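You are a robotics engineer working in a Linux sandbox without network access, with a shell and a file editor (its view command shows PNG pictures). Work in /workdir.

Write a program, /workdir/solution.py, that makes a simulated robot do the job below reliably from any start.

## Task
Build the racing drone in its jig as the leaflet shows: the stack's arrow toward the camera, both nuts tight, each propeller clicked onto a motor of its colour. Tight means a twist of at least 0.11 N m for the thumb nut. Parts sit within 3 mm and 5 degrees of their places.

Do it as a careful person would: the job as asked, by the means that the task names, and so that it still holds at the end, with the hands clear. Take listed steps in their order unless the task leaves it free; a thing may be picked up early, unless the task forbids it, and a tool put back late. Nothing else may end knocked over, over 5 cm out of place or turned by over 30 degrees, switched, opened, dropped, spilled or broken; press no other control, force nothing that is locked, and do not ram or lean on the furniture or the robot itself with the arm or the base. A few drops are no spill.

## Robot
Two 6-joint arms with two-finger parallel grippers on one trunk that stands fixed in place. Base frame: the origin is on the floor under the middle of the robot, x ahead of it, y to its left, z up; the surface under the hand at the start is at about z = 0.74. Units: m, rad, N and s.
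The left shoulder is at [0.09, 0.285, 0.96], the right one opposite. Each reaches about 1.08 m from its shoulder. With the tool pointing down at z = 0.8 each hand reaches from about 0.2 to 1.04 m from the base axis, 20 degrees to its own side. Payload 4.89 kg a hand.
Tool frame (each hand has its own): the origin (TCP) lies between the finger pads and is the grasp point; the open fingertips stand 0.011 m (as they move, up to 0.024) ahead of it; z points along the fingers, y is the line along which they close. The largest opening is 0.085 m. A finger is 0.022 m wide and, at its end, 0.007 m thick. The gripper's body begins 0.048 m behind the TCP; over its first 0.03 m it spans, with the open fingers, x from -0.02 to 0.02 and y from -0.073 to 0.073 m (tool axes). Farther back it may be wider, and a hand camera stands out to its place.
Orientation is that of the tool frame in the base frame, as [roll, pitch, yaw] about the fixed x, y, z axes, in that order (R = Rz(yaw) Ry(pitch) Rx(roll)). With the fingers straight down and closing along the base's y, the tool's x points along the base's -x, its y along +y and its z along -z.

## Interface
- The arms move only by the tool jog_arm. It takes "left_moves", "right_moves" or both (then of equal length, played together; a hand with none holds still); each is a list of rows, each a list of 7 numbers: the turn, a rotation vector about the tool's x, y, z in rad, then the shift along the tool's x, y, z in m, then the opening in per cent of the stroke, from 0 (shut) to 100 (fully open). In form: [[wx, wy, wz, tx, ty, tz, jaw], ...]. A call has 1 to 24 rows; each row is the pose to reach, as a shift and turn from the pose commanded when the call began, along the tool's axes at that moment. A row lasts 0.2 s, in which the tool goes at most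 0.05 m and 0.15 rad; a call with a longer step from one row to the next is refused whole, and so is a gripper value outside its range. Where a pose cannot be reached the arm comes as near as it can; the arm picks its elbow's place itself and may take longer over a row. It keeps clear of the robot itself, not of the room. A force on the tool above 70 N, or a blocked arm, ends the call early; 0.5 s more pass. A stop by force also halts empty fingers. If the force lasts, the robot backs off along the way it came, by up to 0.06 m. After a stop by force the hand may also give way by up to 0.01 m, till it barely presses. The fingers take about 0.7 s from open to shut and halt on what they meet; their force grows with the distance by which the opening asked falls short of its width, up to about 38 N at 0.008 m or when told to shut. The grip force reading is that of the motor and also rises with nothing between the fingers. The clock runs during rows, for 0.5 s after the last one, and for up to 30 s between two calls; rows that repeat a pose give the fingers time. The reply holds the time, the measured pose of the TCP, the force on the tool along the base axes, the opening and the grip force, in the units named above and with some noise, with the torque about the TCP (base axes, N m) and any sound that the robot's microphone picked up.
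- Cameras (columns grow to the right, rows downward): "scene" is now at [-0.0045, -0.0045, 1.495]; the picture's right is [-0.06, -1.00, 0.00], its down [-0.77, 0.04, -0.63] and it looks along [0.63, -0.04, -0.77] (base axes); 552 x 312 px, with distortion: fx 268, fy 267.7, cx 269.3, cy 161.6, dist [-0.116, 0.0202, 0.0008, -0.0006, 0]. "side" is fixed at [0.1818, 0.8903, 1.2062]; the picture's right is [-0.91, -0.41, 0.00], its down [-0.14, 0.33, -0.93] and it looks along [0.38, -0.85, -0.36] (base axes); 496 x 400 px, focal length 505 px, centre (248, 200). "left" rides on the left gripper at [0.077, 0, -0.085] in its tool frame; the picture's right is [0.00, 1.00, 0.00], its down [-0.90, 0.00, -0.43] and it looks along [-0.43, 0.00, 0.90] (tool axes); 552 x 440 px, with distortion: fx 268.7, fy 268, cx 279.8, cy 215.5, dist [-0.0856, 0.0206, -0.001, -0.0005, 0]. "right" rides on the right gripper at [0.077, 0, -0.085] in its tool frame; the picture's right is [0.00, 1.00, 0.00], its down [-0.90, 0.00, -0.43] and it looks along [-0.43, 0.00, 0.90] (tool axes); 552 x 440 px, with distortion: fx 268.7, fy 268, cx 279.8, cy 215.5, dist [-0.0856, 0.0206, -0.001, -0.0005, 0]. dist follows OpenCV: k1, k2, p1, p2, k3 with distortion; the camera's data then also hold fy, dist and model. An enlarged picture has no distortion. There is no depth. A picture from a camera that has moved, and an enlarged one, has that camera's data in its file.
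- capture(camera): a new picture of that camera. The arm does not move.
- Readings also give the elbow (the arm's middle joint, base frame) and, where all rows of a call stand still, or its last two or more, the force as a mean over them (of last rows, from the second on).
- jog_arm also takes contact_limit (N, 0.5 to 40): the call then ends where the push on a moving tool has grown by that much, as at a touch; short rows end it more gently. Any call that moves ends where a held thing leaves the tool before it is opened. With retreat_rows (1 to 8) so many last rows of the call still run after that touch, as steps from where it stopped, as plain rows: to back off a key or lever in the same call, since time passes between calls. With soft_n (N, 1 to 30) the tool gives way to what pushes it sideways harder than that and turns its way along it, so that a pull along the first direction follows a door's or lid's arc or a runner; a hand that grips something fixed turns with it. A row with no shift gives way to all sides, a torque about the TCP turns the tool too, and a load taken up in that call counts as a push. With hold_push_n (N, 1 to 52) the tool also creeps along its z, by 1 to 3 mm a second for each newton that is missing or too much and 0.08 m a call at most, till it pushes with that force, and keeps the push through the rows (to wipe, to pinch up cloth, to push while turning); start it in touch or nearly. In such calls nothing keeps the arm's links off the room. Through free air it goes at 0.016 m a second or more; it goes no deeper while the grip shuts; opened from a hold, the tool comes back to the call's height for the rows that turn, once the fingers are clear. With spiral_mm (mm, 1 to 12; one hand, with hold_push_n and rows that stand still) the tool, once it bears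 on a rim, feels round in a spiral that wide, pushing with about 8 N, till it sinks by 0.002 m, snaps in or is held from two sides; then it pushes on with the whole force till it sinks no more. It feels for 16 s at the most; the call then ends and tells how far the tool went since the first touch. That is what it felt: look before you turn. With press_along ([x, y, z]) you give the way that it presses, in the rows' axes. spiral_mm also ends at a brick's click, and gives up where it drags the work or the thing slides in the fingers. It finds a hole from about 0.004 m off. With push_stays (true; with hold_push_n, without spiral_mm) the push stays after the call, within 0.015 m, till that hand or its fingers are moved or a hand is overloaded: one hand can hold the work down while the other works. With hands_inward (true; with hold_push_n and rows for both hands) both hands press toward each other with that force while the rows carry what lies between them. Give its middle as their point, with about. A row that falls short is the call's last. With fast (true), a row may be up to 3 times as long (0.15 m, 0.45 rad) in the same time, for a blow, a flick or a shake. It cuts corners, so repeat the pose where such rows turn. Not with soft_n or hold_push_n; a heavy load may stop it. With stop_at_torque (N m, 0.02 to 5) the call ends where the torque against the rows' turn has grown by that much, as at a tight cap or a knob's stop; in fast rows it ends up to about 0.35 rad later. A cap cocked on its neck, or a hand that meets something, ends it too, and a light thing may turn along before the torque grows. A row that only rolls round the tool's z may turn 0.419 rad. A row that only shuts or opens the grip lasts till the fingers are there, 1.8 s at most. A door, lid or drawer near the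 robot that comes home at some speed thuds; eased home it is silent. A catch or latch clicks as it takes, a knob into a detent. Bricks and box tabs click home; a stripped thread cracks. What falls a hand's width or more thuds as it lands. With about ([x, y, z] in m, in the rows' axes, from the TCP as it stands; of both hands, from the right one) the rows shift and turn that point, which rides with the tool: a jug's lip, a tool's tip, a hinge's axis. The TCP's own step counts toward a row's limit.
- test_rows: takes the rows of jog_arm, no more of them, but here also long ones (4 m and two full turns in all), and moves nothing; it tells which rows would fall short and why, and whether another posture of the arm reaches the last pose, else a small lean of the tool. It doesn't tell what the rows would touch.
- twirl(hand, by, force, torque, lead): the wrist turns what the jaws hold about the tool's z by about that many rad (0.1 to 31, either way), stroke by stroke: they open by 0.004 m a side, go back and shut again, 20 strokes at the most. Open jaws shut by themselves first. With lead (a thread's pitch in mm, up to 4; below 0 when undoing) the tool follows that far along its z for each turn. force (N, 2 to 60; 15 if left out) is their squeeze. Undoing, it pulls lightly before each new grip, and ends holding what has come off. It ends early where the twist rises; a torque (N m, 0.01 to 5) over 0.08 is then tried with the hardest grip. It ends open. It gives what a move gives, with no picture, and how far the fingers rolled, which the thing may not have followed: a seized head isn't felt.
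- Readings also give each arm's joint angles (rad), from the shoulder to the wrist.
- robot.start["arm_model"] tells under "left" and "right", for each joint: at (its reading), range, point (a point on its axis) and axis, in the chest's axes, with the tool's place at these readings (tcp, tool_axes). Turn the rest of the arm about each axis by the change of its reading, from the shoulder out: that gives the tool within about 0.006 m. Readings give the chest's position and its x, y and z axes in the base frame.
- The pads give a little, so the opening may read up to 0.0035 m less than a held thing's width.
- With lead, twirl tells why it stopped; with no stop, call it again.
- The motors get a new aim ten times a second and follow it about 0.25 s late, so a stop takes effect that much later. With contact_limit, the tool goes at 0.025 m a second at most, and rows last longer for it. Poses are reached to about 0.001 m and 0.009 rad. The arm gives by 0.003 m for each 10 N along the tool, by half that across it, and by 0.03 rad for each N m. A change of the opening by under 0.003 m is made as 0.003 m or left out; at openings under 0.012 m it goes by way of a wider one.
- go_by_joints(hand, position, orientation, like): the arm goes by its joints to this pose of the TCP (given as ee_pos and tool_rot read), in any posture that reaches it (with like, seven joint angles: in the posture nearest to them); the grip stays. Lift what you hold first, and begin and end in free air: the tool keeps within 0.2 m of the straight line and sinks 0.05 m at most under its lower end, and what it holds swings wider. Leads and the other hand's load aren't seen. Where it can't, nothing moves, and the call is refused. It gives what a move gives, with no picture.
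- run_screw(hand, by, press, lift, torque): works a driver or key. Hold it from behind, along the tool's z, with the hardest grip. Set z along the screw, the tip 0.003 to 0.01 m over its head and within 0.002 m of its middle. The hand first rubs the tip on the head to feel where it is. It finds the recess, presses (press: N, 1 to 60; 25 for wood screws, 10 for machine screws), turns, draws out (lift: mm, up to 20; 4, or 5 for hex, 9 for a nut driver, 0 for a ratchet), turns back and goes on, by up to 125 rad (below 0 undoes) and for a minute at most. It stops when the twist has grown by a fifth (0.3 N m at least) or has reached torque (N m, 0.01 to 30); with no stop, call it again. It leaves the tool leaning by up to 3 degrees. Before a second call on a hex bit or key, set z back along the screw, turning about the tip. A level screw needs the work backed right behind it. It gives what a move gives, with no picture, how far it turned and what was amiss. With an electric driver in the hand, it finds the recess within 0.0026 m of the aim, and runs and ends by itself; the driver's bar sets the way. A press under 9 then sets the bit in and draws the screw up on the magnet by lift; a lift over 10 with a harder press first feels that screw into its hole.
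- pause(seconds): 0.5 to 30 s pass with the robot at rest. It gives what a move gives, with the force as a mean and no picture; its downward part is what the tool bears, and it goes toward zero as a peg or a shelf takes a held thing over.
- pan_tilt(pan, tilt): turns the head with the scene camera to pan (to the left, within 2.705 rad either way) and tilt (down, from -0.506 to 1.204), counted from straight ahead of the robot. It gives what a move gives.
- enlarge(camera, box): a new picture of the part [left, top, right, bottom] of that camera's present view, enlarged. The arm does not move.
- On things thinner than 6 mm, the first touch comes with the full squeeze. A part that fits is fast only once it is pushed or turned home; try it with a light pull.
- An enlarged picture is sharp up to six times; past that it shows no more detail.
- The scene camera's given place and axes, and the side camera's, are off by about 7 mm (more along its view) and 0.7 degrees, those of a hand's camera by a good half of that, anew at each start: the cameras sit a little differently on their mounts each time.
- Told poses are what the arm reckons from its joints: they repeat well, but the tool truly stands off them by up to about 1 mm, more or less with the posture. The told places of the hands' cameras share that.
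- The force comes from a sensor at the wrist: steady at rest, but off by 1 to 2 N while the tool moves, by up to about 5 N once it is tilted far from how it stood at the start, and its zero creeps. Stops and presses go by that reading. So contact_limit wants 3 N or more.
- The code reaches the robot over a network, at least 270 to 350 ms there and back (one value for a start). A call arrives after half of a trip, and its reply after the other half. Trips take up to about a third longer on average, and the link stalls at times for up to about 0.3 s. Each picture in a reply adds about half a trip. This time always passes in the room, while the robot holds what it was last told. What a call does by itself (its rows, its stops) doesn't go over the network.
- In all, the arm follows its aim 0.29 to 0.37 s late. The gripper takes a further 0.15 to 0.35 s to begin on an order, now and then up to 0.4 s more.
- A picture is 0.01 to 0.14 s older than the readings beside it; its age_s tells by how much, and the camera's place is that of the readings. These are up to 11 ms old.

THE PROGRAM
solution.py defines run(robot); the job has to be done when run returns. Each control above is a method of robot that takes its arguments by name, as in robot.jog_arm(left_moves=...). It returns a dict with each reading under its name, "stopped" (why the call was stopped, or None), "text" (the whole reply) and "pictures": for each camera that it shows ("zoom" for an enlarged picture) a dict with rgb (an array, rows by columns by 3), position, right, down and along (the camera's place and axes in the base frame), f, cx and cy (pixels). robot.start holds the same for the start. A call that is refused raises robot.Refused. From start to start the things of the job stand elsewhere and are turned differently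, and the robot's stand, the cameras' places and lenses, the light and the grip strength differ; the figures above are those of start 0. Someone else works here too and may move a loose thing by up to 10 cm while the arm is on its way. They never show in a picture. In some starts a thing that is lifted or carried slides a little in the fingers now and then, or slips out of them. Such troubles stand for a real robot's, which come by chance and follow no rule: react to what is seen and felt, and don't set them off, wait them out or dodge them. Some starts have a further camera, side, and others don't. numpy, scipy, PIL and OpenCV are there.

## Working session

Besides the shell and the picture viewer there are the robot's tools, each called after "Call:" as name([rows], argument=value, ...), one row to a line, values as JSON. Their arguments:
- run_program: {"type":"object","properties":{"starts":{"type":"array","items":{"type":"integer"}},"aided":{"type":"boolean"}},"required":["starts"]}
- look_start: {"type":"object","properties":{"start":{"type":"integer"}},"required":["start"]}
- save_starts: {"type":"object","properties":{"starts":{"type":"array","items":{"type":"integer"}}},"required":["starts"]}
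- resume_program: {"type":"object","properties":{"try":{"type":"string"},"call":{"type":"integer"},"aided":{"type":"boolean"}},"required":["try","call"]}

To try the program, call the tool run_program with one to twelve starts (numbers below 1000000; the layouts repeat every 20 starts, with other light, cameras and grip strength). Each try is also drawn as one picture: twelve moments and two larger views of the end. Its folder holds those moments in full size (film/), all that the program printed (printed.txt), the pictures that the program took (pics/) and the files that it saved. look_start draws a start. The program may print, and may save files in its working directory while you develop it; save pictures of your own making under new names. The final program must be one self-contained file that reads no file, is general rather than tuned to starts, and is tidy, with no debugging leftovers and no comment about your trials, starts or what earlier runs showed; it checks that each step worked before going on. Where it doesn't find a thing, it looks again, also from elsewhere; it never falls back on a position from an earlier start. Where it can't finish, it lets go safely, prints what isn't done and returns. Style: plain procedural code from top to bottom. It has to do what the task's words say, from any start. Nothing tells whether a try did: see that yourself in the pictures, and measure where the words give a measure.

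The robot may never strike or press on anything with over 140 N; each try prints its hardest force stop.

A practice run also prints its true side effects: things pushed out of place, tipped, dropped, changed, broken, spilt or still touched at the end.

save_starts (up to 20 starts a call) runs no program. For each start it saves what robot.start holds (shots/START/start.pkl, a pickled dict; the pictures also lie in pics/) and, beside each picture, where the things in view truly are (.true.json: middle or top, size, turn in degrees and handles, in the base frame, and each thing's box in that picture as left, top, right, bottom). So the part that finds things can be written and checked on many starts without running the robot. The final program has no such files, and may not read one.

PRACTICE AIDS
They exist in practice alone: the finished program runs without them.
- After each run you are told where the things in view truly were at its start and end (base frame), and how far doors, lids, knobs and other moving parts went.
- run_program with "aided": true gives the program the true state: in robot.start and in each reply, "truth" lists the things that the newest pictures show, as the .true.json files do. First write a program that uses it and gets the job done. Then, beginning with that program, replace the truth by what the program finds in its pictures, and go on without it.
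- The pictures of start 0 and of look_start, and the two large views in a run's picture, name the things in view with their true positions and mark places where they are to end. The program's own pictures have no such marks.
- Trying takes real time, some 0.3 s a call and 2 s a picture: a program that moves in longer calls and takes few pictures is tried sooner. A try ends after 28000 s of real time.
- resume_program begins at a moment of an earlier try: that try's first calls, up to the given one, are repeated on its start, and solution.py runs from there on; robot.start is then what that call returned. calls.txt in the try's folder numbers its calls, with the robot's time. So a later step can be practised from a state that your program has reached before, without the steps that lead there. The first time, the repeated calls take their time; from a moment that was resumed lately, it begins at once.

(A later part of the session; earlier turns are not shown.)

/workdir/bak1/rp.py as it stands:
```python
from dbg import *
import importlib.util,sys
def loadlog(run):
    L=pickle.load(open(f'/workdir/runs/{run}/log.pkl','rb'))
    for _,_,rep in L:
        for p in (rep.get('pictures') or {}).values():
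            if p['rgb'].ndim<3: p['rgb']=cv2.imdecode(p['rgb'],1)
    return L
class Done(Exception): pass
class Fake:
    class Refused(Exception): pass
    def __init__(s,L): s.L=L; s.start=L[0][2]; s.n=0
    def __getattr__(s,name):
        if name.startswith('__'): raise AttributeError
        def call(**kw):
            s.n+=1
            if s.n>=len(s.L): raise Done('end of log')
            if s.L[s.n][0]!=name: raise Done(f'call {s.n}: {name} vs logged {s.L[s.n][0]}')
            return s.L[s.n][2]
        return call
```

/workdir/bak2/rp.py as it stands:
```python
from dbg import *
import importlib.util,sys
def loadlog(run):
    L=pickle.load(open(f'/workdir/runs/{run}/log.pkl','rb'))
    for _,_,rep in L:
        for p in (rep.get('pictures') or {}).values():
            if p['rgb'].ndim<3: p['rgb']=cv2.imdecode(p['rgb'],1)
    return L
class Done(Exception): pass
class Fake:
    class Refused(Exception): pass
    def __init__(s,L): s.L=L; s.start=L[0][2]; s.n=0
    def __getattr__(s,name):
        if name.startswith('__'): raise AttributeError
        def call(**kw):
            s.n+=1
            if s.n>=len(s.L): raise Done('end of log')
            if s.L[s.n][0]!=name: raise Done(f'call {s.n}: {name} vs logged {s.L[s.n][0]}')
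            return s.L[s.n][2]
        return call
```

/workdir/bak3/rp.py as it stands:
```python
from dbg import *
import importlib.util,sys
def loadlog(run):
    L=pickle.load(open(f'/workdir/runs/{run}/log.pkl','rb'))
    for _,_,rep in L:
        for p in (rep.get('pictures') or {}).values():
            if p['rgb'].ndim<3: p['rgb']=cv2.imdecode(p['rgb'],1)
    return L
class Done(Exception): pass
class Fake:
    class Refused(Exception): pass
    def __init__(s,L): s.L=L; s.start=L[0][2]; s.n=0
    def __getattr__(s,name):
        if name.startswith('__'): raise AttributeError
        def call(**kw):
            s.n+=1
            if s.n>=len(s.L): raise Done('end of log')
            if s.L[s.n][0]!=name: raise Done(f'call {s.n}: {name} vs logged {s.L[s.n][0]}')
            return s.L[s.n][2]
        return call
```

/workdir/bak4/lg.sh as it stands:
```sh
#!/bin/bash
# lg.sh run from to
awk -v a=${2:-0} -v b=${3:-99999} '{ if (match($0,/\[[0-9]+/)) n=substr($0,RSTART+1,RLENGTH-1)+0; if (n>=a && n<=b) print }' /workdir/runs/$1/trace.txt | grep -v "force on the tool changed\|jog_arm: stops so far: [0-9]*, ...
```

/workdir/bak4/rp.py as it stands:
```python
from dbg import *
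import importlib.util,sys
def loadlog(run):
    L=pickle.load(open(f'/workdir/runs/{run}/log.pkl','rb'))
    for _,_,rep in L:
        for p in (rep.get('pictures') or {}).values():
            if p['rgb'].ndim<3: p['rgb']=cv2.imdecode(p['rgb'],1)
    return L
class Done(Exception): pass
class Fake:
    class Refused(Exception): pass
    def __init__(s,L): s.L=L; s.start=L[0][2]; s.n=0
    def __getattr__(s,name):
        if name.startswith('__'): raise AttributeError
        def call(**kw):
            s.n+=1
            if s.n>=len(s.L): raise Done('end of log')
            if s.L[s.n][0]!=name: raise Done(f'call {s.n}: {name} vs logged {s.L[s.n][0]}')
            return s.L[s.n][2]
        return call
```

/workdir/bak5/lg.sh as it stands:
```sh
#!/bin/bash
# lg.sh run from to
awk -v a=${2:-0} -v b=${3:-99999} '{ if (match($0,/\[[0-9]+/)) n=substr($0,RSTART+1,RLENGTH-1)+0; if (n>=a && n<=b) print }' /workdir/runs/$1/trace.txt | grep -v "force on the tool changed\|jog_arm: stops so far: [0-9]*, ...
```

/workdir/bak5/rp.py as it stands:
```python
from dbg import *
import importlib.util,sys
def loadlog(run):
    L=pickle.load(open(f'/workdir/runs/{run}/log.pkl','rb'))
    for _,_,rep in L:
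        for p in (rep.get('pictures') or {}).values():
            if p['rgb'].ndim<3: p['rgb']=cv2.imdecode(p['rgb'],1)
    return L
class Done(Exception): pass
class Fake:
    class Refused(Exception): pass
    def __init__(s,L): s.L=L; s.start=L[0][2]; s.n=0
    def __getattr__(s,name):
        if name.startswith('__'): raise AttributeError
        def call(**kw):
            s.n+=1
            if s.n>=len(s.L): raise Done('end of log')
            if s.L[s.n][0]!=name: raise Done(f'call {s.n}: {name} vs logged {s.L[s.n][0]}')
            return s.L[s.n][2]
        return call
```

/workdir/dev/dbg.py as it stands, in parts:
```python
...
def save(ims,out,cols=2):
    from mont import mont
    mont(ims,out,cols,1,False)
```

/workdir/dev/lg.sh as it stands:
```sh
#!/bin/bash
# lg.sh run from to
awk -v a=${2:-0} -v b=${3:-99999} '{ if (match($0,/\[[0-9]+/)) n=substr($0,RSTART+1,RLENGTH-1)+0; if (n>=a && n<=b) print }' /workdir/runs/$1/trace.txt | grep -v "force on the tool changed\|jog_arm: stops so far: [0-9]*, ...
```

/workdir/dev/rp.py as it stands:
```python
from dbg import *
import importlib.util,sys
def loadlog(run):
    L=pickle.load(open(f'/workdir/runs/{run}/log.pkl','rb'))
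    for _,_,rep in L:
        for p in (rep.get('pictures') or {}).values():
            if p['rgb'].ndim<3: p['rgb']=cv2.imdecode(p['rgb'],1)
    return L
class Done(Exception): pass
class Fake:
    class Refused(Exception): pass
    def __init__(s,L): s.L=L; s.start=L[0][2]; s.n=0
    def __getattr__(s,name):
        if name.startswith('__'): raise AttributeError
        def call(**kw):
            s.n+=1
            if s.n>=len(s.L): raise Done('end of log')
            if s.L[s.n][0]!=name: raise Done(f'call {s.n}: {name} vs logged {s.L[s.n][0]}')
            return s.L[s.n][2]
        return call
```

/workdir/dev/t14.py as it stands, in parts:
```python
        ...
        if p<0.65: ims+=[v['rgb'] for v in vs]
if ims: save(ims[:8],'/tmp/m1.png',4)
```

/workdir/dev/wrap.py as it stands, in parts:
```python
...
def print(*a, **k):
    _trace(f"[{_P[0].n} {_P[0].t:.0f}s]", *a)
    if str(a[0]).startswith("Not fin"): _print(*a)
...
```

```bash
cd /workdir/dev; python3 - <<'EOF'
from rp import *
ims=[]
for run,ns in (('019_start61',(191,193,197)),('019_start62',(52,54,58))):
    L=loadlog(run)
    for n in ns:
        while not L[n][2].get('pictures'): n-=1
        im=list(L[n][2]['pictures'].values())[0]['rgb'].copy(); cv2.putText(im,run[-2:]+':'+str(n),(4,20),0,0.7,(255,255,0),2); ims.append(im)
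save(ims,'/tmp/m1.png',3)
EOF
./lg.sh 019_start62 40 140 150 | head -24; cat /tmp/bash_jobs.1000/600d1015253c/stdout | tail -n +22
```

```text
[40 103s] take blue arm left cost 0.1 gap 0.005 [ 0. -0. 0. 0.085 0. 0.025] [0.5329 0.1878 0.7653]
[44 122s] in hand [0.86, 0.84, 0.89] 0.86 [ 1.4 -2.8 -0.7 0.3 0.2 -0. ] open 0.0121
[47 131s] DROPPED blue arm sight_seat [-0.0766 -0.0377 0.0858]
[49 138s] RESYNC [10.6 3. -5.6 4. 0.8 3.5] [ 0.1 -1.1 -0.2]
[52 146s] RESYNC [ -1.6 0. -0.6 33.6 -53.7 0.5] [-0.3 -0.5 -0.1]
[54 148s] RESYNC [-3.6 -2. -0.6 31.2 4.7 -0.6] [-0.2 -0.1 -0.3]
[55 148s] locate blue arm [0.61, 0.61, 0.61, 0.63] [ 0.2811 -0.2715 -1.5413 0.7439 0.3283 0.7404]
[59 183s] locate blue arm [0.37, 0.37, 0.39, 0.39] [-0.1839 -0.0535 -2.8514 0.5592 -0.0631 0.7501]
[63 213s] locate blue arm [0.36, 0.38, 0.38, 0.41] [0.0883 0.0808 1.6251 0.7465 0.2061 0.7326]
[67 241s] locate blue arm [0.27, 0.28, 0.3, 0.3] [ 0.0125 -0.0121 0.7393 0.6499 0.1151 0.7378]
[73 273s] locate blue arm [0.28, 0.29, 0.31, 0.31] [-0.1562 -0.0751 -2.8556 0.5509 -0.0656 0.7513]
[77 301s] locate blue arm [0.25, 0.27, 0.32, 0.35] [-0.2201 -0.0122 -2.4648 0.5863 0.0391 0.7404]
[81 327s] locate blue arm [0.39, 0.39, 0.39, 0.39] [-0.1616 -0.4674 -2.8138 0.5604 -0.0641 0.7488]
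[87 359s] locate blue arm [0.17, 0.19, 0.19, 0.22] [-0.1033 -0.0252 -0.6467 0.3771 -0.3629 0.7233]
[91 388s] locate blue arm [0.29, 0.29, 0.29, 0.33] [-1.593 -0.9073 0.7812 0.4578 -0.485 0.7546]
[95 420s] locate blue arm [0.23, 0.24, 0.25, 0.25] [-0.1538 -0.1325 1.2784 0.4623 -0.4915 0.753 ]
[107 468s] locate blue arm [0.0, 0.0, 0.0, 0.0] True
[111 499s] locate blue arm [0.27, 0.28, 0.28, 0.31] [ 0.8567 -1.2797 -1.3597 0.5532 -0.3519 0.7198]
[117 539s] RESYNC [-5.6 2. 5.6 -0.4 -0.6 2.9] [0.3 0. 0.1]
[126 552s] locate blue arm [0.52, 0.52, 0.52, 0.52] [ 0.0027 -0.003 -1.5638 0.7448 0.3284 0.7394]
[136 599s] locate blue arm [0.26, 0.28, 0.3, 0.3] [-0.0064 0.0074 0.7917 0.6554 0.109 0.7417]
[140 630s] locate blue arm [0.55, 0.57, 0.57, 0.58] [ 0.465 -0.3668 -1.4939 0.7443 0.3285 0.7424]
[140 630s] Not finished: the blue arm was not found. Still to fit: red arm, red arm, blue arm, blue arm, mid plate, stack, camera, top plate, nut, nut
```

View /tmp/m1.png

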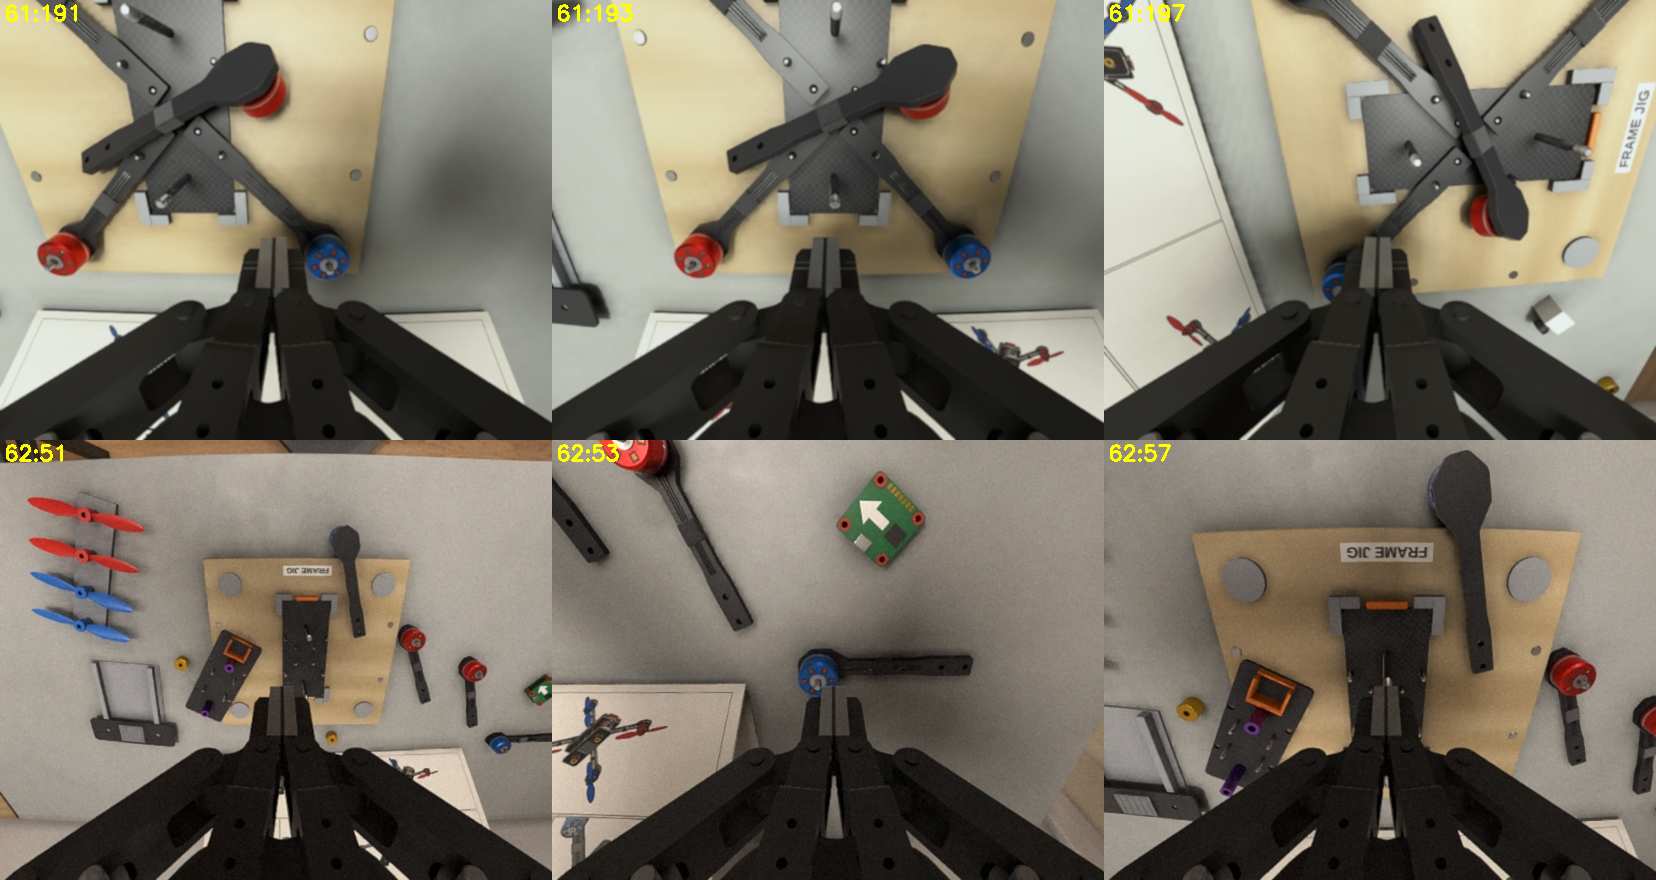

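```bash
cd /workdir/dev; ./lg.sh 019_start62 20 40 150 | grep -v "^.*jig"; ./lg.sh 019_start73 462 480 220; ./lg.sh 019_start75 338 471 190 | grep -v RESYNC | head -50
```

```text
[20 50s] fix [ -10.94 -1.84 -9.65 -0.2 -1.11 1.26 577.65 -134.63 2.15] rms 0.64
[24 56s] seen red arm [[0.671, 0.059], [0.724, 0.152]] [0.66, 0.78, 0.81, 0.87, 0.92]
[24 56s] seen blue arm [[0.419, 0.263], [0.745, 0.329]] [0.62, 0.77, 0.78, 0.83, 0.88]
[24 56s] seen mid plate [[0.618, -0.249]] [0.83, 0.84, 0.84, 0.85, 0.94]
[24 56s] seen stack [[0.646, 0.241]] [0.39, 0.42, 0.84, 0.84, 0.93]
[24 56s] seen camera [[0.574, 0.283]] [0.59, 0.61, 0.82, 0.83, 0.85]
[24 56s] seen top plate [[0.714, -0.398]] [0.58, 0.59, 0.63, 0.68, 1.0]
[24 56s] seen nut [[0.594, -0.301], [0.728, -0.084]] [0.97, 0.97, 0.98, 0.98, 0.98]
[24 56s] seen red propeller [[0.449, -0.388], [0.407, -0.373]] [0.91, 0.95, 0.96, 0.97, 0.99]
[24 56s] seen blue propeller [[0.532, -0.417], [0.492, -0.401]] [0.95, 0.96, 0.96, 0.97, 0.99]
[27 84s] track blue arm 0.91 0.88 [ 0.0003 -0.0002 -1.154 0.4192 0.2624 0.74 ]
[28 84s] take blue arm left cost 0.1 gap 0.005 [ 0. -0. 0. 0.085 0. 0.025] [0.4537 0.1847 0.7653]
[31 92s] missed 0.0
[39 103s] locate blue arm [0.89, 0.89, 0.89, 0.89] [ 0.0053 0.0017 -0.936 0.4825 0.2563 0.7399]
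[40 103s] take blue arm left cost 0.1 gap 0.005 [ 0. -0. 0. 0.085 0. 0.025] [0.5329 0.1878 0.7653]
[462 957s] done: red propeller
[465 961s] track red propeller 0.82 0.87 [-0.0001 0.0001 1.2598 0.2811 -0.4181 0.756 ]
[466 961s] take red propeller right cost 3.0 gap 0.005 [ 0.76 -0. 3.048 0.011 -0. 0.028] [ 0.2846 -0.4072 0.7836]
[469] jog_arm: stopped in row 1 (right hand): the force on the tool passed its limit at 70 N (the readings are from after the stop)
[469 970s] missed 0.0
[470 972s] RESYNC [-4.7 -0.2 -2. -1.4 0.8 -6.5] [-0.6 -0.1 3.9]
[477 982s] locate red propeller [0.81, 0.9, 0.9, 0.9] [-0.0003 0.0011 0.4621 0.2816 -0.419 0.7563]
[478 982s] take red propeller right cost 2.2 gap 0.005 [0. 0.262 0. 0.006 0. 0.028] [ 0.2872 -0.4162 0.7839]
[338 707s] DROPPED nut sight_seat [-0.014 -0.0262 0.0893]
[346 722s] locate nut [0.79, 0.79, 0.81, 0.84] [ 0.101 -2.1146 -2.2309 0.5188 0.0463 0.7606]
[348 738s] take nut left cost 17.6 gap 0.005 [-0.715 0.715 1.45 0. 0.018 0.02 ] [0.517 0.0654 0.7801]
[350 745s] touched 1.6 [ 1.9 0.1 -0.9]
[357 754s] locate nut [0.76, 0.77, 0.77, 0.78] [ 1.6916 -1.3465 -1.0326 0.5243 0.052 0.756 ]
[358 754s] take nut left cost 27.9 gap 0.002 [-1.492 1.492 0.997 0. 0.021 -0.003] [0.5184 0.0482 0.7765]
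[360 788s] touched 23.3 [-0.3 3.5 4.4]
[367 796s] locate nut [0.71, 0.73, 0.79, 0.85] [1.178 1.0965 1.4441 0.5177 0.0521 0.7535]
[368 796s] take nut left cost 22.4 gap 0.005 [-0.715 0.715 1.45 0. 0.018 0.02 ] [0.5353 0.0508 0.7744]
[371 816s] touched 39.6 [ 0.2 -0.2 5.6]
[378 828s] locate nut [0.7, 0.72, 0.72, 0.74] [1.0521 1.3337 1.1834 0.5165 0.0516 0.755 ]
[379 828s] take nut left cost 24.7 gap 0.002 [-0.715 0.715 1.45 0. 0.02 0.021] [0.5372 0.0564 0.7747]
[382 868s] touched 30.8 [0.2 0.9 1.3]
[390 881s] locate nut [0.71, 0.72, 0.72, 0.76] [0.6481 1.4313 0.8593 0.5173 0.0515 0.7539]
[391 881s] take nut left cost 31.1 gap 0.005 [-1.062 0.44 2.153 -0.014 0.014 0.021] [0.5374 0.0503 0.7746]
[394 920s] touched 41.5 [0.1 0. 3.7]
[401 932s] locate nut [0.75, 0.75, 0.75, 0.77] [1.5988 0.0577 0.091 0.5187 0.058 0.7609]
[402 932s] take nut left cost 19.8 gap 0.002 [-0.715 0.715 1.45 0. 0.018 0.02 ] [0.5202 0.0375 0.7788]
[404 968s] touched 43.2 [-4.9 -0.4 6.8]
[411 978s] locate nut [0.77, 0.77, 0.77, 0.77] [ 1.569 0.3053 -0.1536 0.5185 0.0582 0.7609]
[412 978s] take nut left cost 21.2 gap 0.005 [-1.305 -1.305 -1.144 0. 0.023 0.003] [0.5254 0.0553 0.7829]
[416] jog_arm: stopped in row 3 (left hand): the force on the tool passed its limit at 70 N (the readings are from after the stop)
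[416 1017s] GONE nut [0.5266 0.0561 0.7922] 0.0
[424 1030s] locate nut [0.69, 0.76, 0.79, 0.79] [ 1.6222 -0.0723 0.1992 0.5147 0.0591 0.7606]
[425 1030s] take nut left cost 25.9 gap 0.002 [-0.715 0.715 1.45 0. 0.021 0.022] [0.513 0.0359 0.78 ]
[427 1046s] touched 44.8 [-0.9 0.3 6.5]
[434 1056s] locate nut [0.67, 0.69, 0.72, 0.79] [ 1.6254 -0.0594 0.1931 0.5145 0.0591 0.7609]
[435 1056s] take nut left cost 25.8 gap 0.002 [-1.845 1.845 0.626 0. 0.017 -0.016] [0.5104 0.0744 0.7788]
[438 1078s] missed 0.0
[446 1090s] locate nut [0.79, 0.79, 0.8, 0.8] [ 0.274 -0.4454 0.4858 0.526 0.0557 0.7394]
[447 1090s] take nut left cost 21.9 gap 0.0035 [-0.765 -0.317 -2.253 0.01 0.01 0.024] [0.519 0.0593 0.7717]
[449 1127s] touched 10.2 [ 0.9 1.3 -1.2]
[456 1138s] locate nut [0.75, 0.76, 0.76, 0.76] [0.5025 0.2579 1.5835 0.5166 0.0526 0.745 ]
[457 1138s] take nut left cost 21.8 gap 0.002 [-0.614 -0.254 -2.29 0.008 0.008 0.026] [0.5216 0.0565 0.7721]
[459 1173s] touched 18.4 [ 0.7 1.9 -0.5]
[466 1182s] locate nut [0.7, 0.7, 0.7, 0.7] [0.5823 0.6035 1.5791 0.5174 0.0496 0.7464]
[467 1182s] take nut left cost 22.5 gap 0.002 [-0.614 0.614 1.482 0. 0.016 0.022] [0.5208 0.0494 0.7735]
[470 1221s] touched 37.2 [-0.5 1.3 3.4]
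[471 1222s] Not finished: the nut could not be picked up. Still to fit: nut, nut, red propeller, red propeller, blue propeller, blue propeller.
```

```bash
cd /workdir/dev; ./lg.sh 019_start72 600 721 170 | grep -v RESYNC | head -40; ./lg.sh 019_start64 675 794 170 | grep -v RESYNC | head -30
```

```text
[600 1512s] done: blue propeller
[607 1524s] locate red propeller [0.78, 0.82, 0.93, 0.93] [-0.0137 -0.0852 -0.5519 0.3907 -0.0205 0.7527]
[608 1524s] take red propeller left cost 36.6 gap 0.0035 [0. 0.131 0. 0.01 0. 0.025] [ 0.3969 -0.0246 0.7785]
[610 1541s] touched 7.4 [ 0.4 -0.5 1.7]
[617 1549s] locate red propeller [0.92, 0.92, 0.92, 0.93] [ 0.024 -0.0905 -0.5503 0.3909 -0.0206 0.7526]
[618 1549s] take red propeller left cost 39.0 gap 0.005 [ 0. -0.262 0. -0.006 0. 0.028] [ 0.383 -0.0173 0.7795]
[620 1564s] touched 27.0 [ 1.2 -0.9 0.1]
[627 1573s] locate red propeller [0.91, 0.91, 0.91, 0.91] [ 0.0256 -0.1004 -0.5557 0.391 -0.0205 0.7528]
[628 1573s] take red propeller left cost 39.1 gap 0.002 [0. 0.654 0. 0.023 0. 0.025] [ 0.4074 -0.0324 0.78 ]
[630 1589s] touched 8.0 [-1.7 0.4 1.4]
[637 1598s] locate red propeller [0.87, 0.87, 0.93, 0.93] [ 0.0326 -0.0948 -0.5552 0.3908 -0.0206 0.7523]
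[638 1598s] take red propeller left cost 43.1 gap 0.005 [ 0. -0.524 0. -0.02 0. 0.028] [ 0.371 -0.0101 0.7784]
[640 1613s] touched 25.2 [ 1.5 -0.8 0.1]
[647 1622s] locate red propeller [0.91, 0.92, 0.92, 0.92] [-0.0165 -0.0689 -0.5563 0.3904 -0.0211 0.7532]
[648 1622s] take red propeller left cost 50.5 gap 0.005 [0. 0.131 0. 0.01 0. 0.025] [ 0.397 -0.0253 0.7789]
[650 1638s] touched 7.0 [0.7 0. 1.4]
[657 1646s] locate red propeller [0.82, 0.83, 0.93, 0.93] [ 0.0201 -0.0866 -0.5561 0.3903 -0.0207 0.7534]
[658 1646s] take red propeller left cost 53.1 gap 0.002 [0. 0.654 0. 0.023 0. 0.026] [ 0.4075 -0.0327 0.7808]
[660 1664s] touched 7.4 [-1.3 0.6 0.6]
[667 1672s] locate red propeller [0.92, 0.92, 0.93, 0.93] [ 0.0109 -0.0851 -0.5572 0.3907 -0.0207 0.7524]
[668 1672s] take red propeller left cost 53.3 gap 0.005 [ 0. -0.262 0. -0.006 0. 0.028] [ 0.3831 -0.017 0.7794]
[670 1689s] touched 27.6 [ 0.6 -1.2 0.8]
[677 1698s] locate red propeller [0.92, 0.92, 0.92, 0.92] [ 0.0185 -0.087 -0.5572 0.3906 -0.0207 0.7532]
[678 1698s] take red propeller left cost 56.9 gap 0.002 [ 0. -0.524 0. -0.02 0. 0.028] [ 0.3711 -0.0098 0.7794]
[680 1715s] touched 23.1 [ 1. -0.4 -0.5]
[687 1724s] locate red propeller [0.92, 0.92, 0.92, 0.92] [ 0.0004 -0.0773 -0.5603 0.3903 -0.0208 0.7533]
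[688 1724s] take red propeller left cost 68.5 gap 0.005 [0. 0.131 0. 0.01 0. 0.025] [ 0.3966 -0.0254 0.779 ]
[690 1741s] touched 7.4 [ 0.6 0.2 -0.2]
[697 1750s] locate red propeller [0.92, 0.92, 0.92, 0.92] [ 0.0181 -0.084 -0.5551 0.3904 -0.0208 0.7535]
[698 1750s] take red propeller left cost 71.2 gap 0.002 [0. 0.654 0. 0.023 0. 0.026] [ 0.4076 -0.0328 0.781 ]
[700 1769s] touched 7.2 [-1.7 0.4 0.9]
[707 1778s] locate red propeller [0.85, 0.92, 0.92, 0.92] [-0.0026 -0.0946 -0.5612 0.3907 -0.0209 0.7531]
[708 1778s] take red propeller left cost 70.8 gap 0.005 [ 0. -0.262 0. -0.006 0. 0.028] [ 0.3829 -0.0167 0.78 ]
[710 1794s] touched 27.3 [ 0.7 -0.9 0.2]
[717 1803s] locate red propeller [0.86, 0.92, 0.93, 0.93] [-0.0276 -0.0833 -0.5668 0.3909 -0.0208 0.7522]
[718 1803s] take red propeller left cost 74.8 gap 0.005 [ 0. -0.524 0. -0.02 0. 0.028] [ 0.372 -0.0087 0.7782]
[720 1821s] touched 27.3 [ 1. -0.3 0.9]
[721 1822s] Not finished: the red propeller could not be picked up. Still to fit: red propeller.
[675 1556s] done: blue propeller
[681 1563s] locate blue propeller [0.86, 0.87, 0.88, 0.88] [-0.4043 -0.0156 0.5156 0.5954 -0.0827 0.755 ]
[682 1563s] take blue propeller right cost 25.9 gap 0.0035 [ 0. -0.489 0. -0.011 0. 0.028] [ 0.5823 -0.078 0.7814]
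[684 1578s] touched 35.2 [ 0. -0.8 0.4]
[691 1587s] locate blue propeller [0.87, 0.87, 0.87, 0.88] [-0.4015 -0.0128 0.5132 0.5953 -0.0826 0.7552]
[692 1587s] take blue propeller right cost 26.9 gap 0.002 [0. 0.489 0. 0.011 0. 0.028] [ 0.6022 -0.0669 0.7797]
[694 1603s] touched 38.7 [ 2.6 -1.9 3.1]
[701 1611s] locate blue propeller [0.86, 0.88, 0.88, 0.88] [-0.4297 -0.0205 0.5116 0.5953 -0.0828 0.7554]
[702 1611s] take blue propeller right cost 27.1 gap 0.005 [ 0.505 0.639 0.171 0.023 -0.011 0.024] [ 0.6179 -0.0707 0.7792]
[702 1611s] NO WAY -0.04216813565059243 [ 0.6402 -0.0619 0.8051]
[709 1632s] locate blue propeller [0.87, 0.87, 0.87, 0.88] [-0.4132 -0.0214 0.5105 0.5958 -0.0827 0.7547]
[710 1632s] take blue propeller right cost 28.0 gap 0.005 [ 0.511 -0.511 -0.137 -0.019 -0.01 0.022] [ 0.5816 -0.0911 0.7807]
[712 1648s] touched 32.5 [-0.5 0.5 3.6]
[719 1656s] locate blue propeller [0.89, 0.89, 0.89, 0.89] [-0.4182 -0.0163 0.5128 0.5953 -0.0823 0.7556]
[720 1656s] take blue propeller right cost 29.2 gap 0.005 [ 0.505 0.639 0.171 0.023 -0.011 0.024] [ 0.618 -0.0705 0.7793]
[720 1656s] NO WAY -0.042144702130331224 [ 0.6407 -0.0618 0.8053]
[727 1678s] locate blue propeller [0.85, 0.85, 0.85, 0.85] [-0.4145 -0.0153 0.5123 0.5953 -0.0822 0.7555]
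[728 1678s] take blue propeller right cost 35.2 gap 0.005 [ 0.505 0.639 0.171 0.023 -0.011 0.024] [ 0.6181 -0.0705 0.7792]
[728 1678s] NO WAY -0.041561658208018215 [ 0.641 -0.0619 0.8054]
[735 1714s] locate blue propeller [0.88, 0.88, 0.88, 0.88] [-0.4403 -0.0209 0.5117 0.5956 -0.0824 0.7551]
[736 1714s] take blue propeller right cost 35.6 gap 0.005 [ 0.523 0.128 0.034 0.01 -0.011 0.023] [ 0.6061 -0.0766 0.7797]
[738 1731s] touched 23.3 [ 0.7 -0.8 2.1]
[745 1739s] locate blue propeller [0.86, 0.86, 0.87, 0.87] [-0.4181 -0.0187 0.5091 0.5957 -0.0822 0.7552]
[746 1739s] take blue propeller right cost 36.1 gap 0.0035 [ 0.523 -0.128 -0.034 -0.003 -0.01 0.022] [ 0.5954 -0.0828 0.7798]
[748 1756s] touched 31.0 [-0.6 0.1 3.7]
[755 1765s] locate blue propeller [0.9, 0.9, 0.9, 0.9] [-0.404 -0.0107 0.4852 0.5949 -0.0836 0.7555]
[756 1765s] take blue propeller right cost 35.9 gap 0.005 [ 0. -0.489 0. -0.011 0. 0.028] [ 0.5819 -0.0785 0.7819]
[758 1781s] touched 34.7 [ 0.8 -1.1 0.9]
[765 1789s] locate blue propeller [0.0, 0.88, 0.89, 0.89] [-0.4064 -0.007 0.4847 0.5945 -0.0835 0.756 ]
[766 1789s] take blue propeller right cost 36.0 gap 0.002 [0. 0.489 0. 0.011 0. 0.028] [ 0.6018 -0.0679 0.7804]
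```

```bash
cd /workdir/dev; cat > pics2.py <<'EOF'
from rp import *
ims=[]
for a in sys.argv[2:]:
    run,ns=a.split(':'); L=loadlog(run)
    for n in map(int,ns.split(',')):
        while not L[n][2].get('pictures'): n-=1
        im=list(L[n][2]['pictures'].values())[0]['rgb'].copy(); cv2.putText(im,run[-2:]+':'+str(n),(4,20),0,0.7,(255,255,0),2); ims.append(im)
save(ims,'/tmp/m1.png',int(sys.argv[1]))
EOF
python3 pics2.py 3 019_start72:606 019_start64:680 019_start75:345,410 019_start73:465,476; python3 - <<'EOF'
from rp import *
L=loadlog('019_start73')
for n in (467,468,469,470):
    name,kw,rep=L[n]; print(n,name,{k:(v if 'moves' not in k else (len(v),np.round(v[-1],3).tolist())) for k,v in kw.items()},rep['right_ee_pos'],rep['right_tool_rot'],rep['right_ft_force'],rep['right_opening'],rep['stopped'])
L=loadlog('019_start75')
for n in (413,414,415,416,417):
    name,kw,rep=L[n]; print(n,name,{k:(v if 'moves' not in k else (len(v),np.round(v[-1],3).tolist())) for k,v in kw.items()},rep['left_ee_pos'],rep['left_ft_force'],rep['left_opening'],rep['stopped'])
EOF
cat /tmp/bash_jobs.1000/600d1015253c/stdout | tail -n +22
```

```text
467 jog_arm {'right_moves': (10, [0.257, -0.443, 1.03, 0.102, 0.02, 0.032, 29.812])} [0.2879, -0.3969, 0.8057] [3.14, 0.489, 1.262] [-1.5, -1.4, 0.6] 0.0248 None
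468 jog_arm {'right_moves': (7, [0.0, -0.0, -0.0, 0.001, -0.0, 0.024, 29.812]), 'contact_limit': 4} [0.2852, -0.4071, 0.7844] [3.14, 0.489, 1.262] [-0.3, -0.8, 1.0] 0.0248 None
469 jog_arm {'right_moves': (1, [-0.0, 0.0, 0.0, 0.0, 0.0, 0.0, 0.0])} [0.2864, -0.4056, 0.789] [-3.141, 0.489, 1.262] [-1.0, -0.3, 3.9] 0.0 stopped in row 1 (right hand): the force on the tool passed its limit at 70 N (the readings are from after the stop); the commanded pose is now the measured one
470 jog_arm {'right_moves': (1, [0.0, 0.0, -0.0, 0.0, 0.0, -0.0, 8.099])} [0.2859, -0.4056, 0.789] [3.138, 0.489, 1.262] [-0.6, -0.1, 3.9] 0.0065 None
413 jog_arm {'left_moves': (13, [0.311, 0.129, 1.442, 0.015, 0.035, 0.028, 32.864])} [0.5321, 0.0589, 0.8083] [1.2, 0.2, 0.9] 0.028 None
414 jog_arm {'left_moves': (7, [0.0, -0.0, -0.0, -0.0, 0.0, 0.026, 32.864]), 'contact_limit': 4} [0.5257, 0.0559, 0.7832] [1.4, -0.8, 1.6] 0.028 None
415 jog_arm {'left_moves': (1, [0.0, -0.0, -0.0, -0.0, -0.0, 0.0, 0.0])} [0.5259, 0.0562, 0.7837] [2.2, 1.4, 2.2] 0.0164 None
416 jog_arm {'left_moves': (4, [0.0, -0.0, -0.0, -0.002, -0.005, -0.017, 0.0]), 'contact_limit': 12} [0.5266, 0.0561, 0.7922] [1.2, -0.9, 14.6] 0.0 stopped in row 3 (left hand): the force on the tool passed its limit at 70 N (the readings are from after the stop); the commanded pose is now the measured one
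417 jog_arm {'left_moves': (1, [0.0, 0.0, 0.0, -0.0, -0.0, 0.0, 8.099])} [0.5263, 0.0561, 0.792] [0.9, 0.1, 0.4] 0.006 None
```

View /tmp/m1.png

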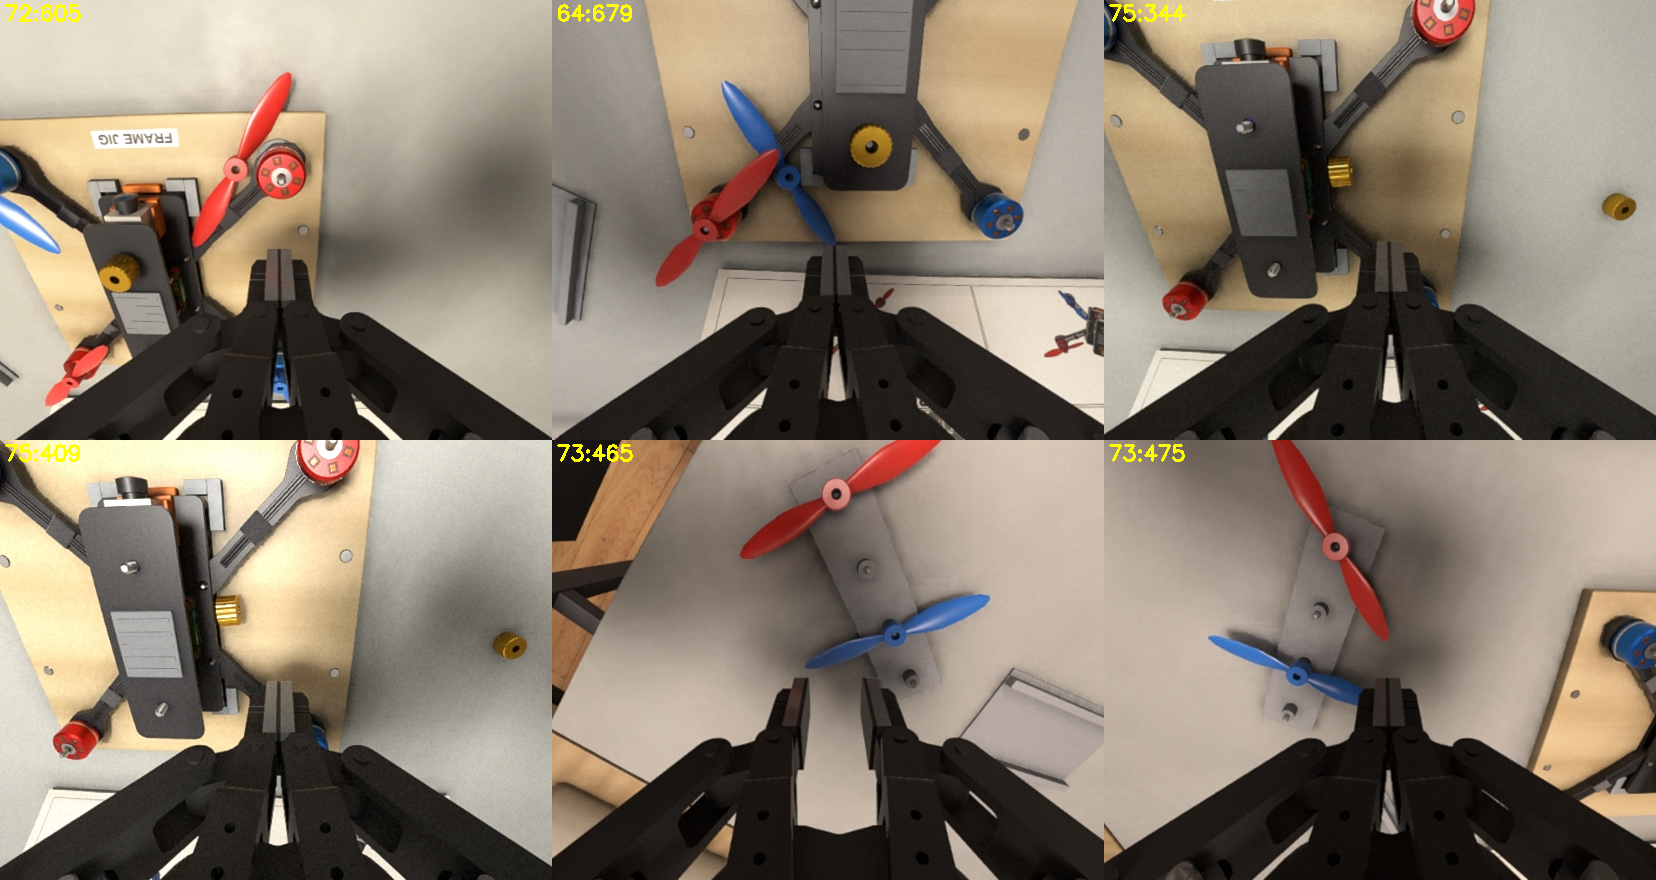

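```bash
cd /workdir/dev; cat wrap.py build.py x_fall.py x_flip2.py; cat /tmp/bash_jobs.1000/600d1015253c/stdout | tail -n +22; ps aux | grep t17 | head -2
```

```text
# ---- development wrapper
import pickle as _pickle, time as _time, traceback as _tb
np.set_printoptions(precision=4, suppress=True, linewidth=200)
_LOG = []
_TR = open("trace.txt", "w")
def _trace(*a):
    _print(*a, file=_TR); _TR.flush()
class _Proxy:
    def __init__(s, r):
        s.r = r; s.start = r.start; s.Refused = r.Refused; s.t = r.start["t"]; s.n = 0; s.limit = s.t + 2400
        _LOG.append(("start", {}, r.start))
    def __getattr__(s, name):
        if name.startswith("__"): raise AttributeError(name)
        def call(**kw):
            if s.t > s.limit: raise RuntimeError("watchdog")
            rep = getattr(s.r, name)(**kw); s.n += 1
            _LOG.append((name, kw, rep)); s.t = rep.get("t", s.t)
            extra = [l for l in rep.get("text", "").split("\n") if l and not l.startswith(("left", "right", "chest", "head", "t:", "stops so far"))]
            if name in ("jog_arm", "twirl", "pause") and extra:
                _trace(f"[{s.n}]    {name}:", " | ".join(extra))
            return rep
        return call
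_print = print
_P = [None]
def print(*a, **k):
    _trace(f"[{_P[0].n} {_P[0].t:.0f}s]", *a)
    if str(a[0]).startswith("Not fin"): _print(*a)
_run = run
def run(robot):
    _P[0] = _Proxy(robot); t = _time.time()
    try: _run(_P[0])
    except Exception: _trace(_tb.format_exc()); _print(_tb.format_exc()[-600:])
    finally:
        for _, _, rep in _LOG:
            for p in (rep.get("pictures") or {}).values():
                p["rgb"] = cv2.imencode(".png", p["rgb"])[1]
        _pickle.dump(_LOG, open("log.pkl", "wb"))
        _print("real", round(_time.time() - t), "cpu", round(_time.process_time()), "sim", _P[0].t, "calls", _P[0].n)
import sys,re
def build(files,dev=True,out='/workdir/solution.py',extra=''):
    src=''
    for f in files:
        t=open('/workdir/dev/'+f+'.py').read()
        t=re.sub(r'^from (geo|parts|vision|motion|setup|seek|pick|job) import \*\n','\n\n',t,flags=re.M)
        t=t.replace('from scipy.optimize import least_squares\n','').replace('from scipy.spatial.distance import cdist\n','')
        src+=t
    src=src.replace('from scipy.spatial.transform','from scipy.optimize import least_squares\nfrom scipy.spatial.distance import cdist\nfrom scipy.spatial.transform',1)
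    if dev: src+=open('/workdir/dev/wrap.py').read()+extra
    else: src=''.join(l for l in src.splitlines(True) if not l.rstrip().endswith('# dev'))
    compile(src,'s','exec'); open(out,'w').write(src)
if __name__=='__main__':
    build(['geo','parts','vision','motion','setup','seek','pick','job'],'final' not in sys.argv,extra=''.join(open('/workdir/dev/'+a).read() for a in sys.argv[1:] if a!='final'))

def _run(robot):
    import os
    G = globals()
    world = {"hands": {name: new_hand(robot, name) for name in ("left", "right")}, "parts": [], "stands": []}
    find_bench(world, robot); survey(world)
    key = min(_KEYS, key=lambda s: np.abs(np.subtract(_KEYS[s], [*robot.start["left_ee_pos"], *robot.start["right_ee_pos"]])).sum())
    print("cwd", os.getcwd(), key)
    part_of = lambda k, i=0: [p for p in world["parts"] if p["kind"] == k][i]
    seat = world["jig"] @ shift(z=0.06)
    if key in (15, 3):
        p = part_of("top plate")
        hand = pick(world, p, seat)
        print("wiggle test"); 
        try: jog(hand, [hand["aim"]], hold_push_n=1, press_along=[0.0, 0.0, 1.0])
        except robot.Refused as e: print("REFUSED", e)
        for i in range(6):
            if hand["held"]: put_aside(world, hand)
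            world["noPush"] = i % 2
            print("=== noPush", i % 2)
            hand = pick(world, p, seat)
            measure_in_hand(world, hand)
        put_aside(world, hand)
        return
    tests = {0: [("nut", 0, (90, 0)), ("camera", 0, (0, 90)), ("red arm", 0, (90, 0))],
             6: [("camera", 0, (90, 0)), ("blue arm", 0, (-90, 0)), ("nut", 1, (90, 0))],
             10: [("blue arm", 0, (90, 0)), ("nut", 0, (90, 0)), ("camera", 0, (0, -90))]}[key]
    for kind, i, lie in tests:
        print("=== fall", kind, lie)
        p = part_of(kind, i)
        try:
            keep = G["lies_of"]; G["lies_of"] = lambda part: [turn(*np.radians(lie))]
            plan = by_cost(plan_pinches(world, p))[0]
            G["lies_of"] = keep
            hand = use(world, plan["hand"])
            watch(world, hand, p, 0)
            if take(world, hand, p, plan) and lift(hand, 0.02): put_aside(world, hand, plan["lie"])
            else: let_go(world, hand); p["sure"] = False
            print("=== now pick")
            hand = pick(world, p, seat)
            measure_in_hand(world, hand)
            put_aside(world, hand)
            p["sure"] = True
        except Unfinished as e: print("UNF", e)
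_KEYS = {15: [0.6382, 0.4738, 1.0638, 0.5603, -0.0034, 1.0331], 3: [0.6162, 0.1933, 0.9965, 0.5915, -0.363, 1.0812], 0: [0.5543, 0.3941, 1.0141, 0.5553, -0.0758, 1.0348], 6: [0.609, 0.1477, 1.011, 0.6619, -0.357, 1.0503], 10: [0.551, 0.1029, 1.0687, 0.5891, -0.4001, 1.0476]}

_fit = fit
_flipped = set()
def fit(world, kind, anchors, offset):
    with_stack = world["jig"][0, 3] > 0.55
    if kind in (("stack",) if with_stack else ("top plate", "nut")) and kind not in _flipped:
        _flipped.add(kind)
        for part in [p for p in world["parts"] if p["kind"] == kind][:1]:
            if not part["sure"]: seek(world, part)
            watch(world, part, choose_grasp(world, part, part["T"]))
            print("FLIP", kind)
            turn_over(world, part)
    if with_stack and kind == "camera": raise Unfinished("experiment over")
    if "propeller" in kind: raise Unfinished("experiment over")
    return _fit(world, kind, anchors, offset)
agent     9866  0.0  0.0   4320  2672 ?        S    23:24   0:00 grep t17
```

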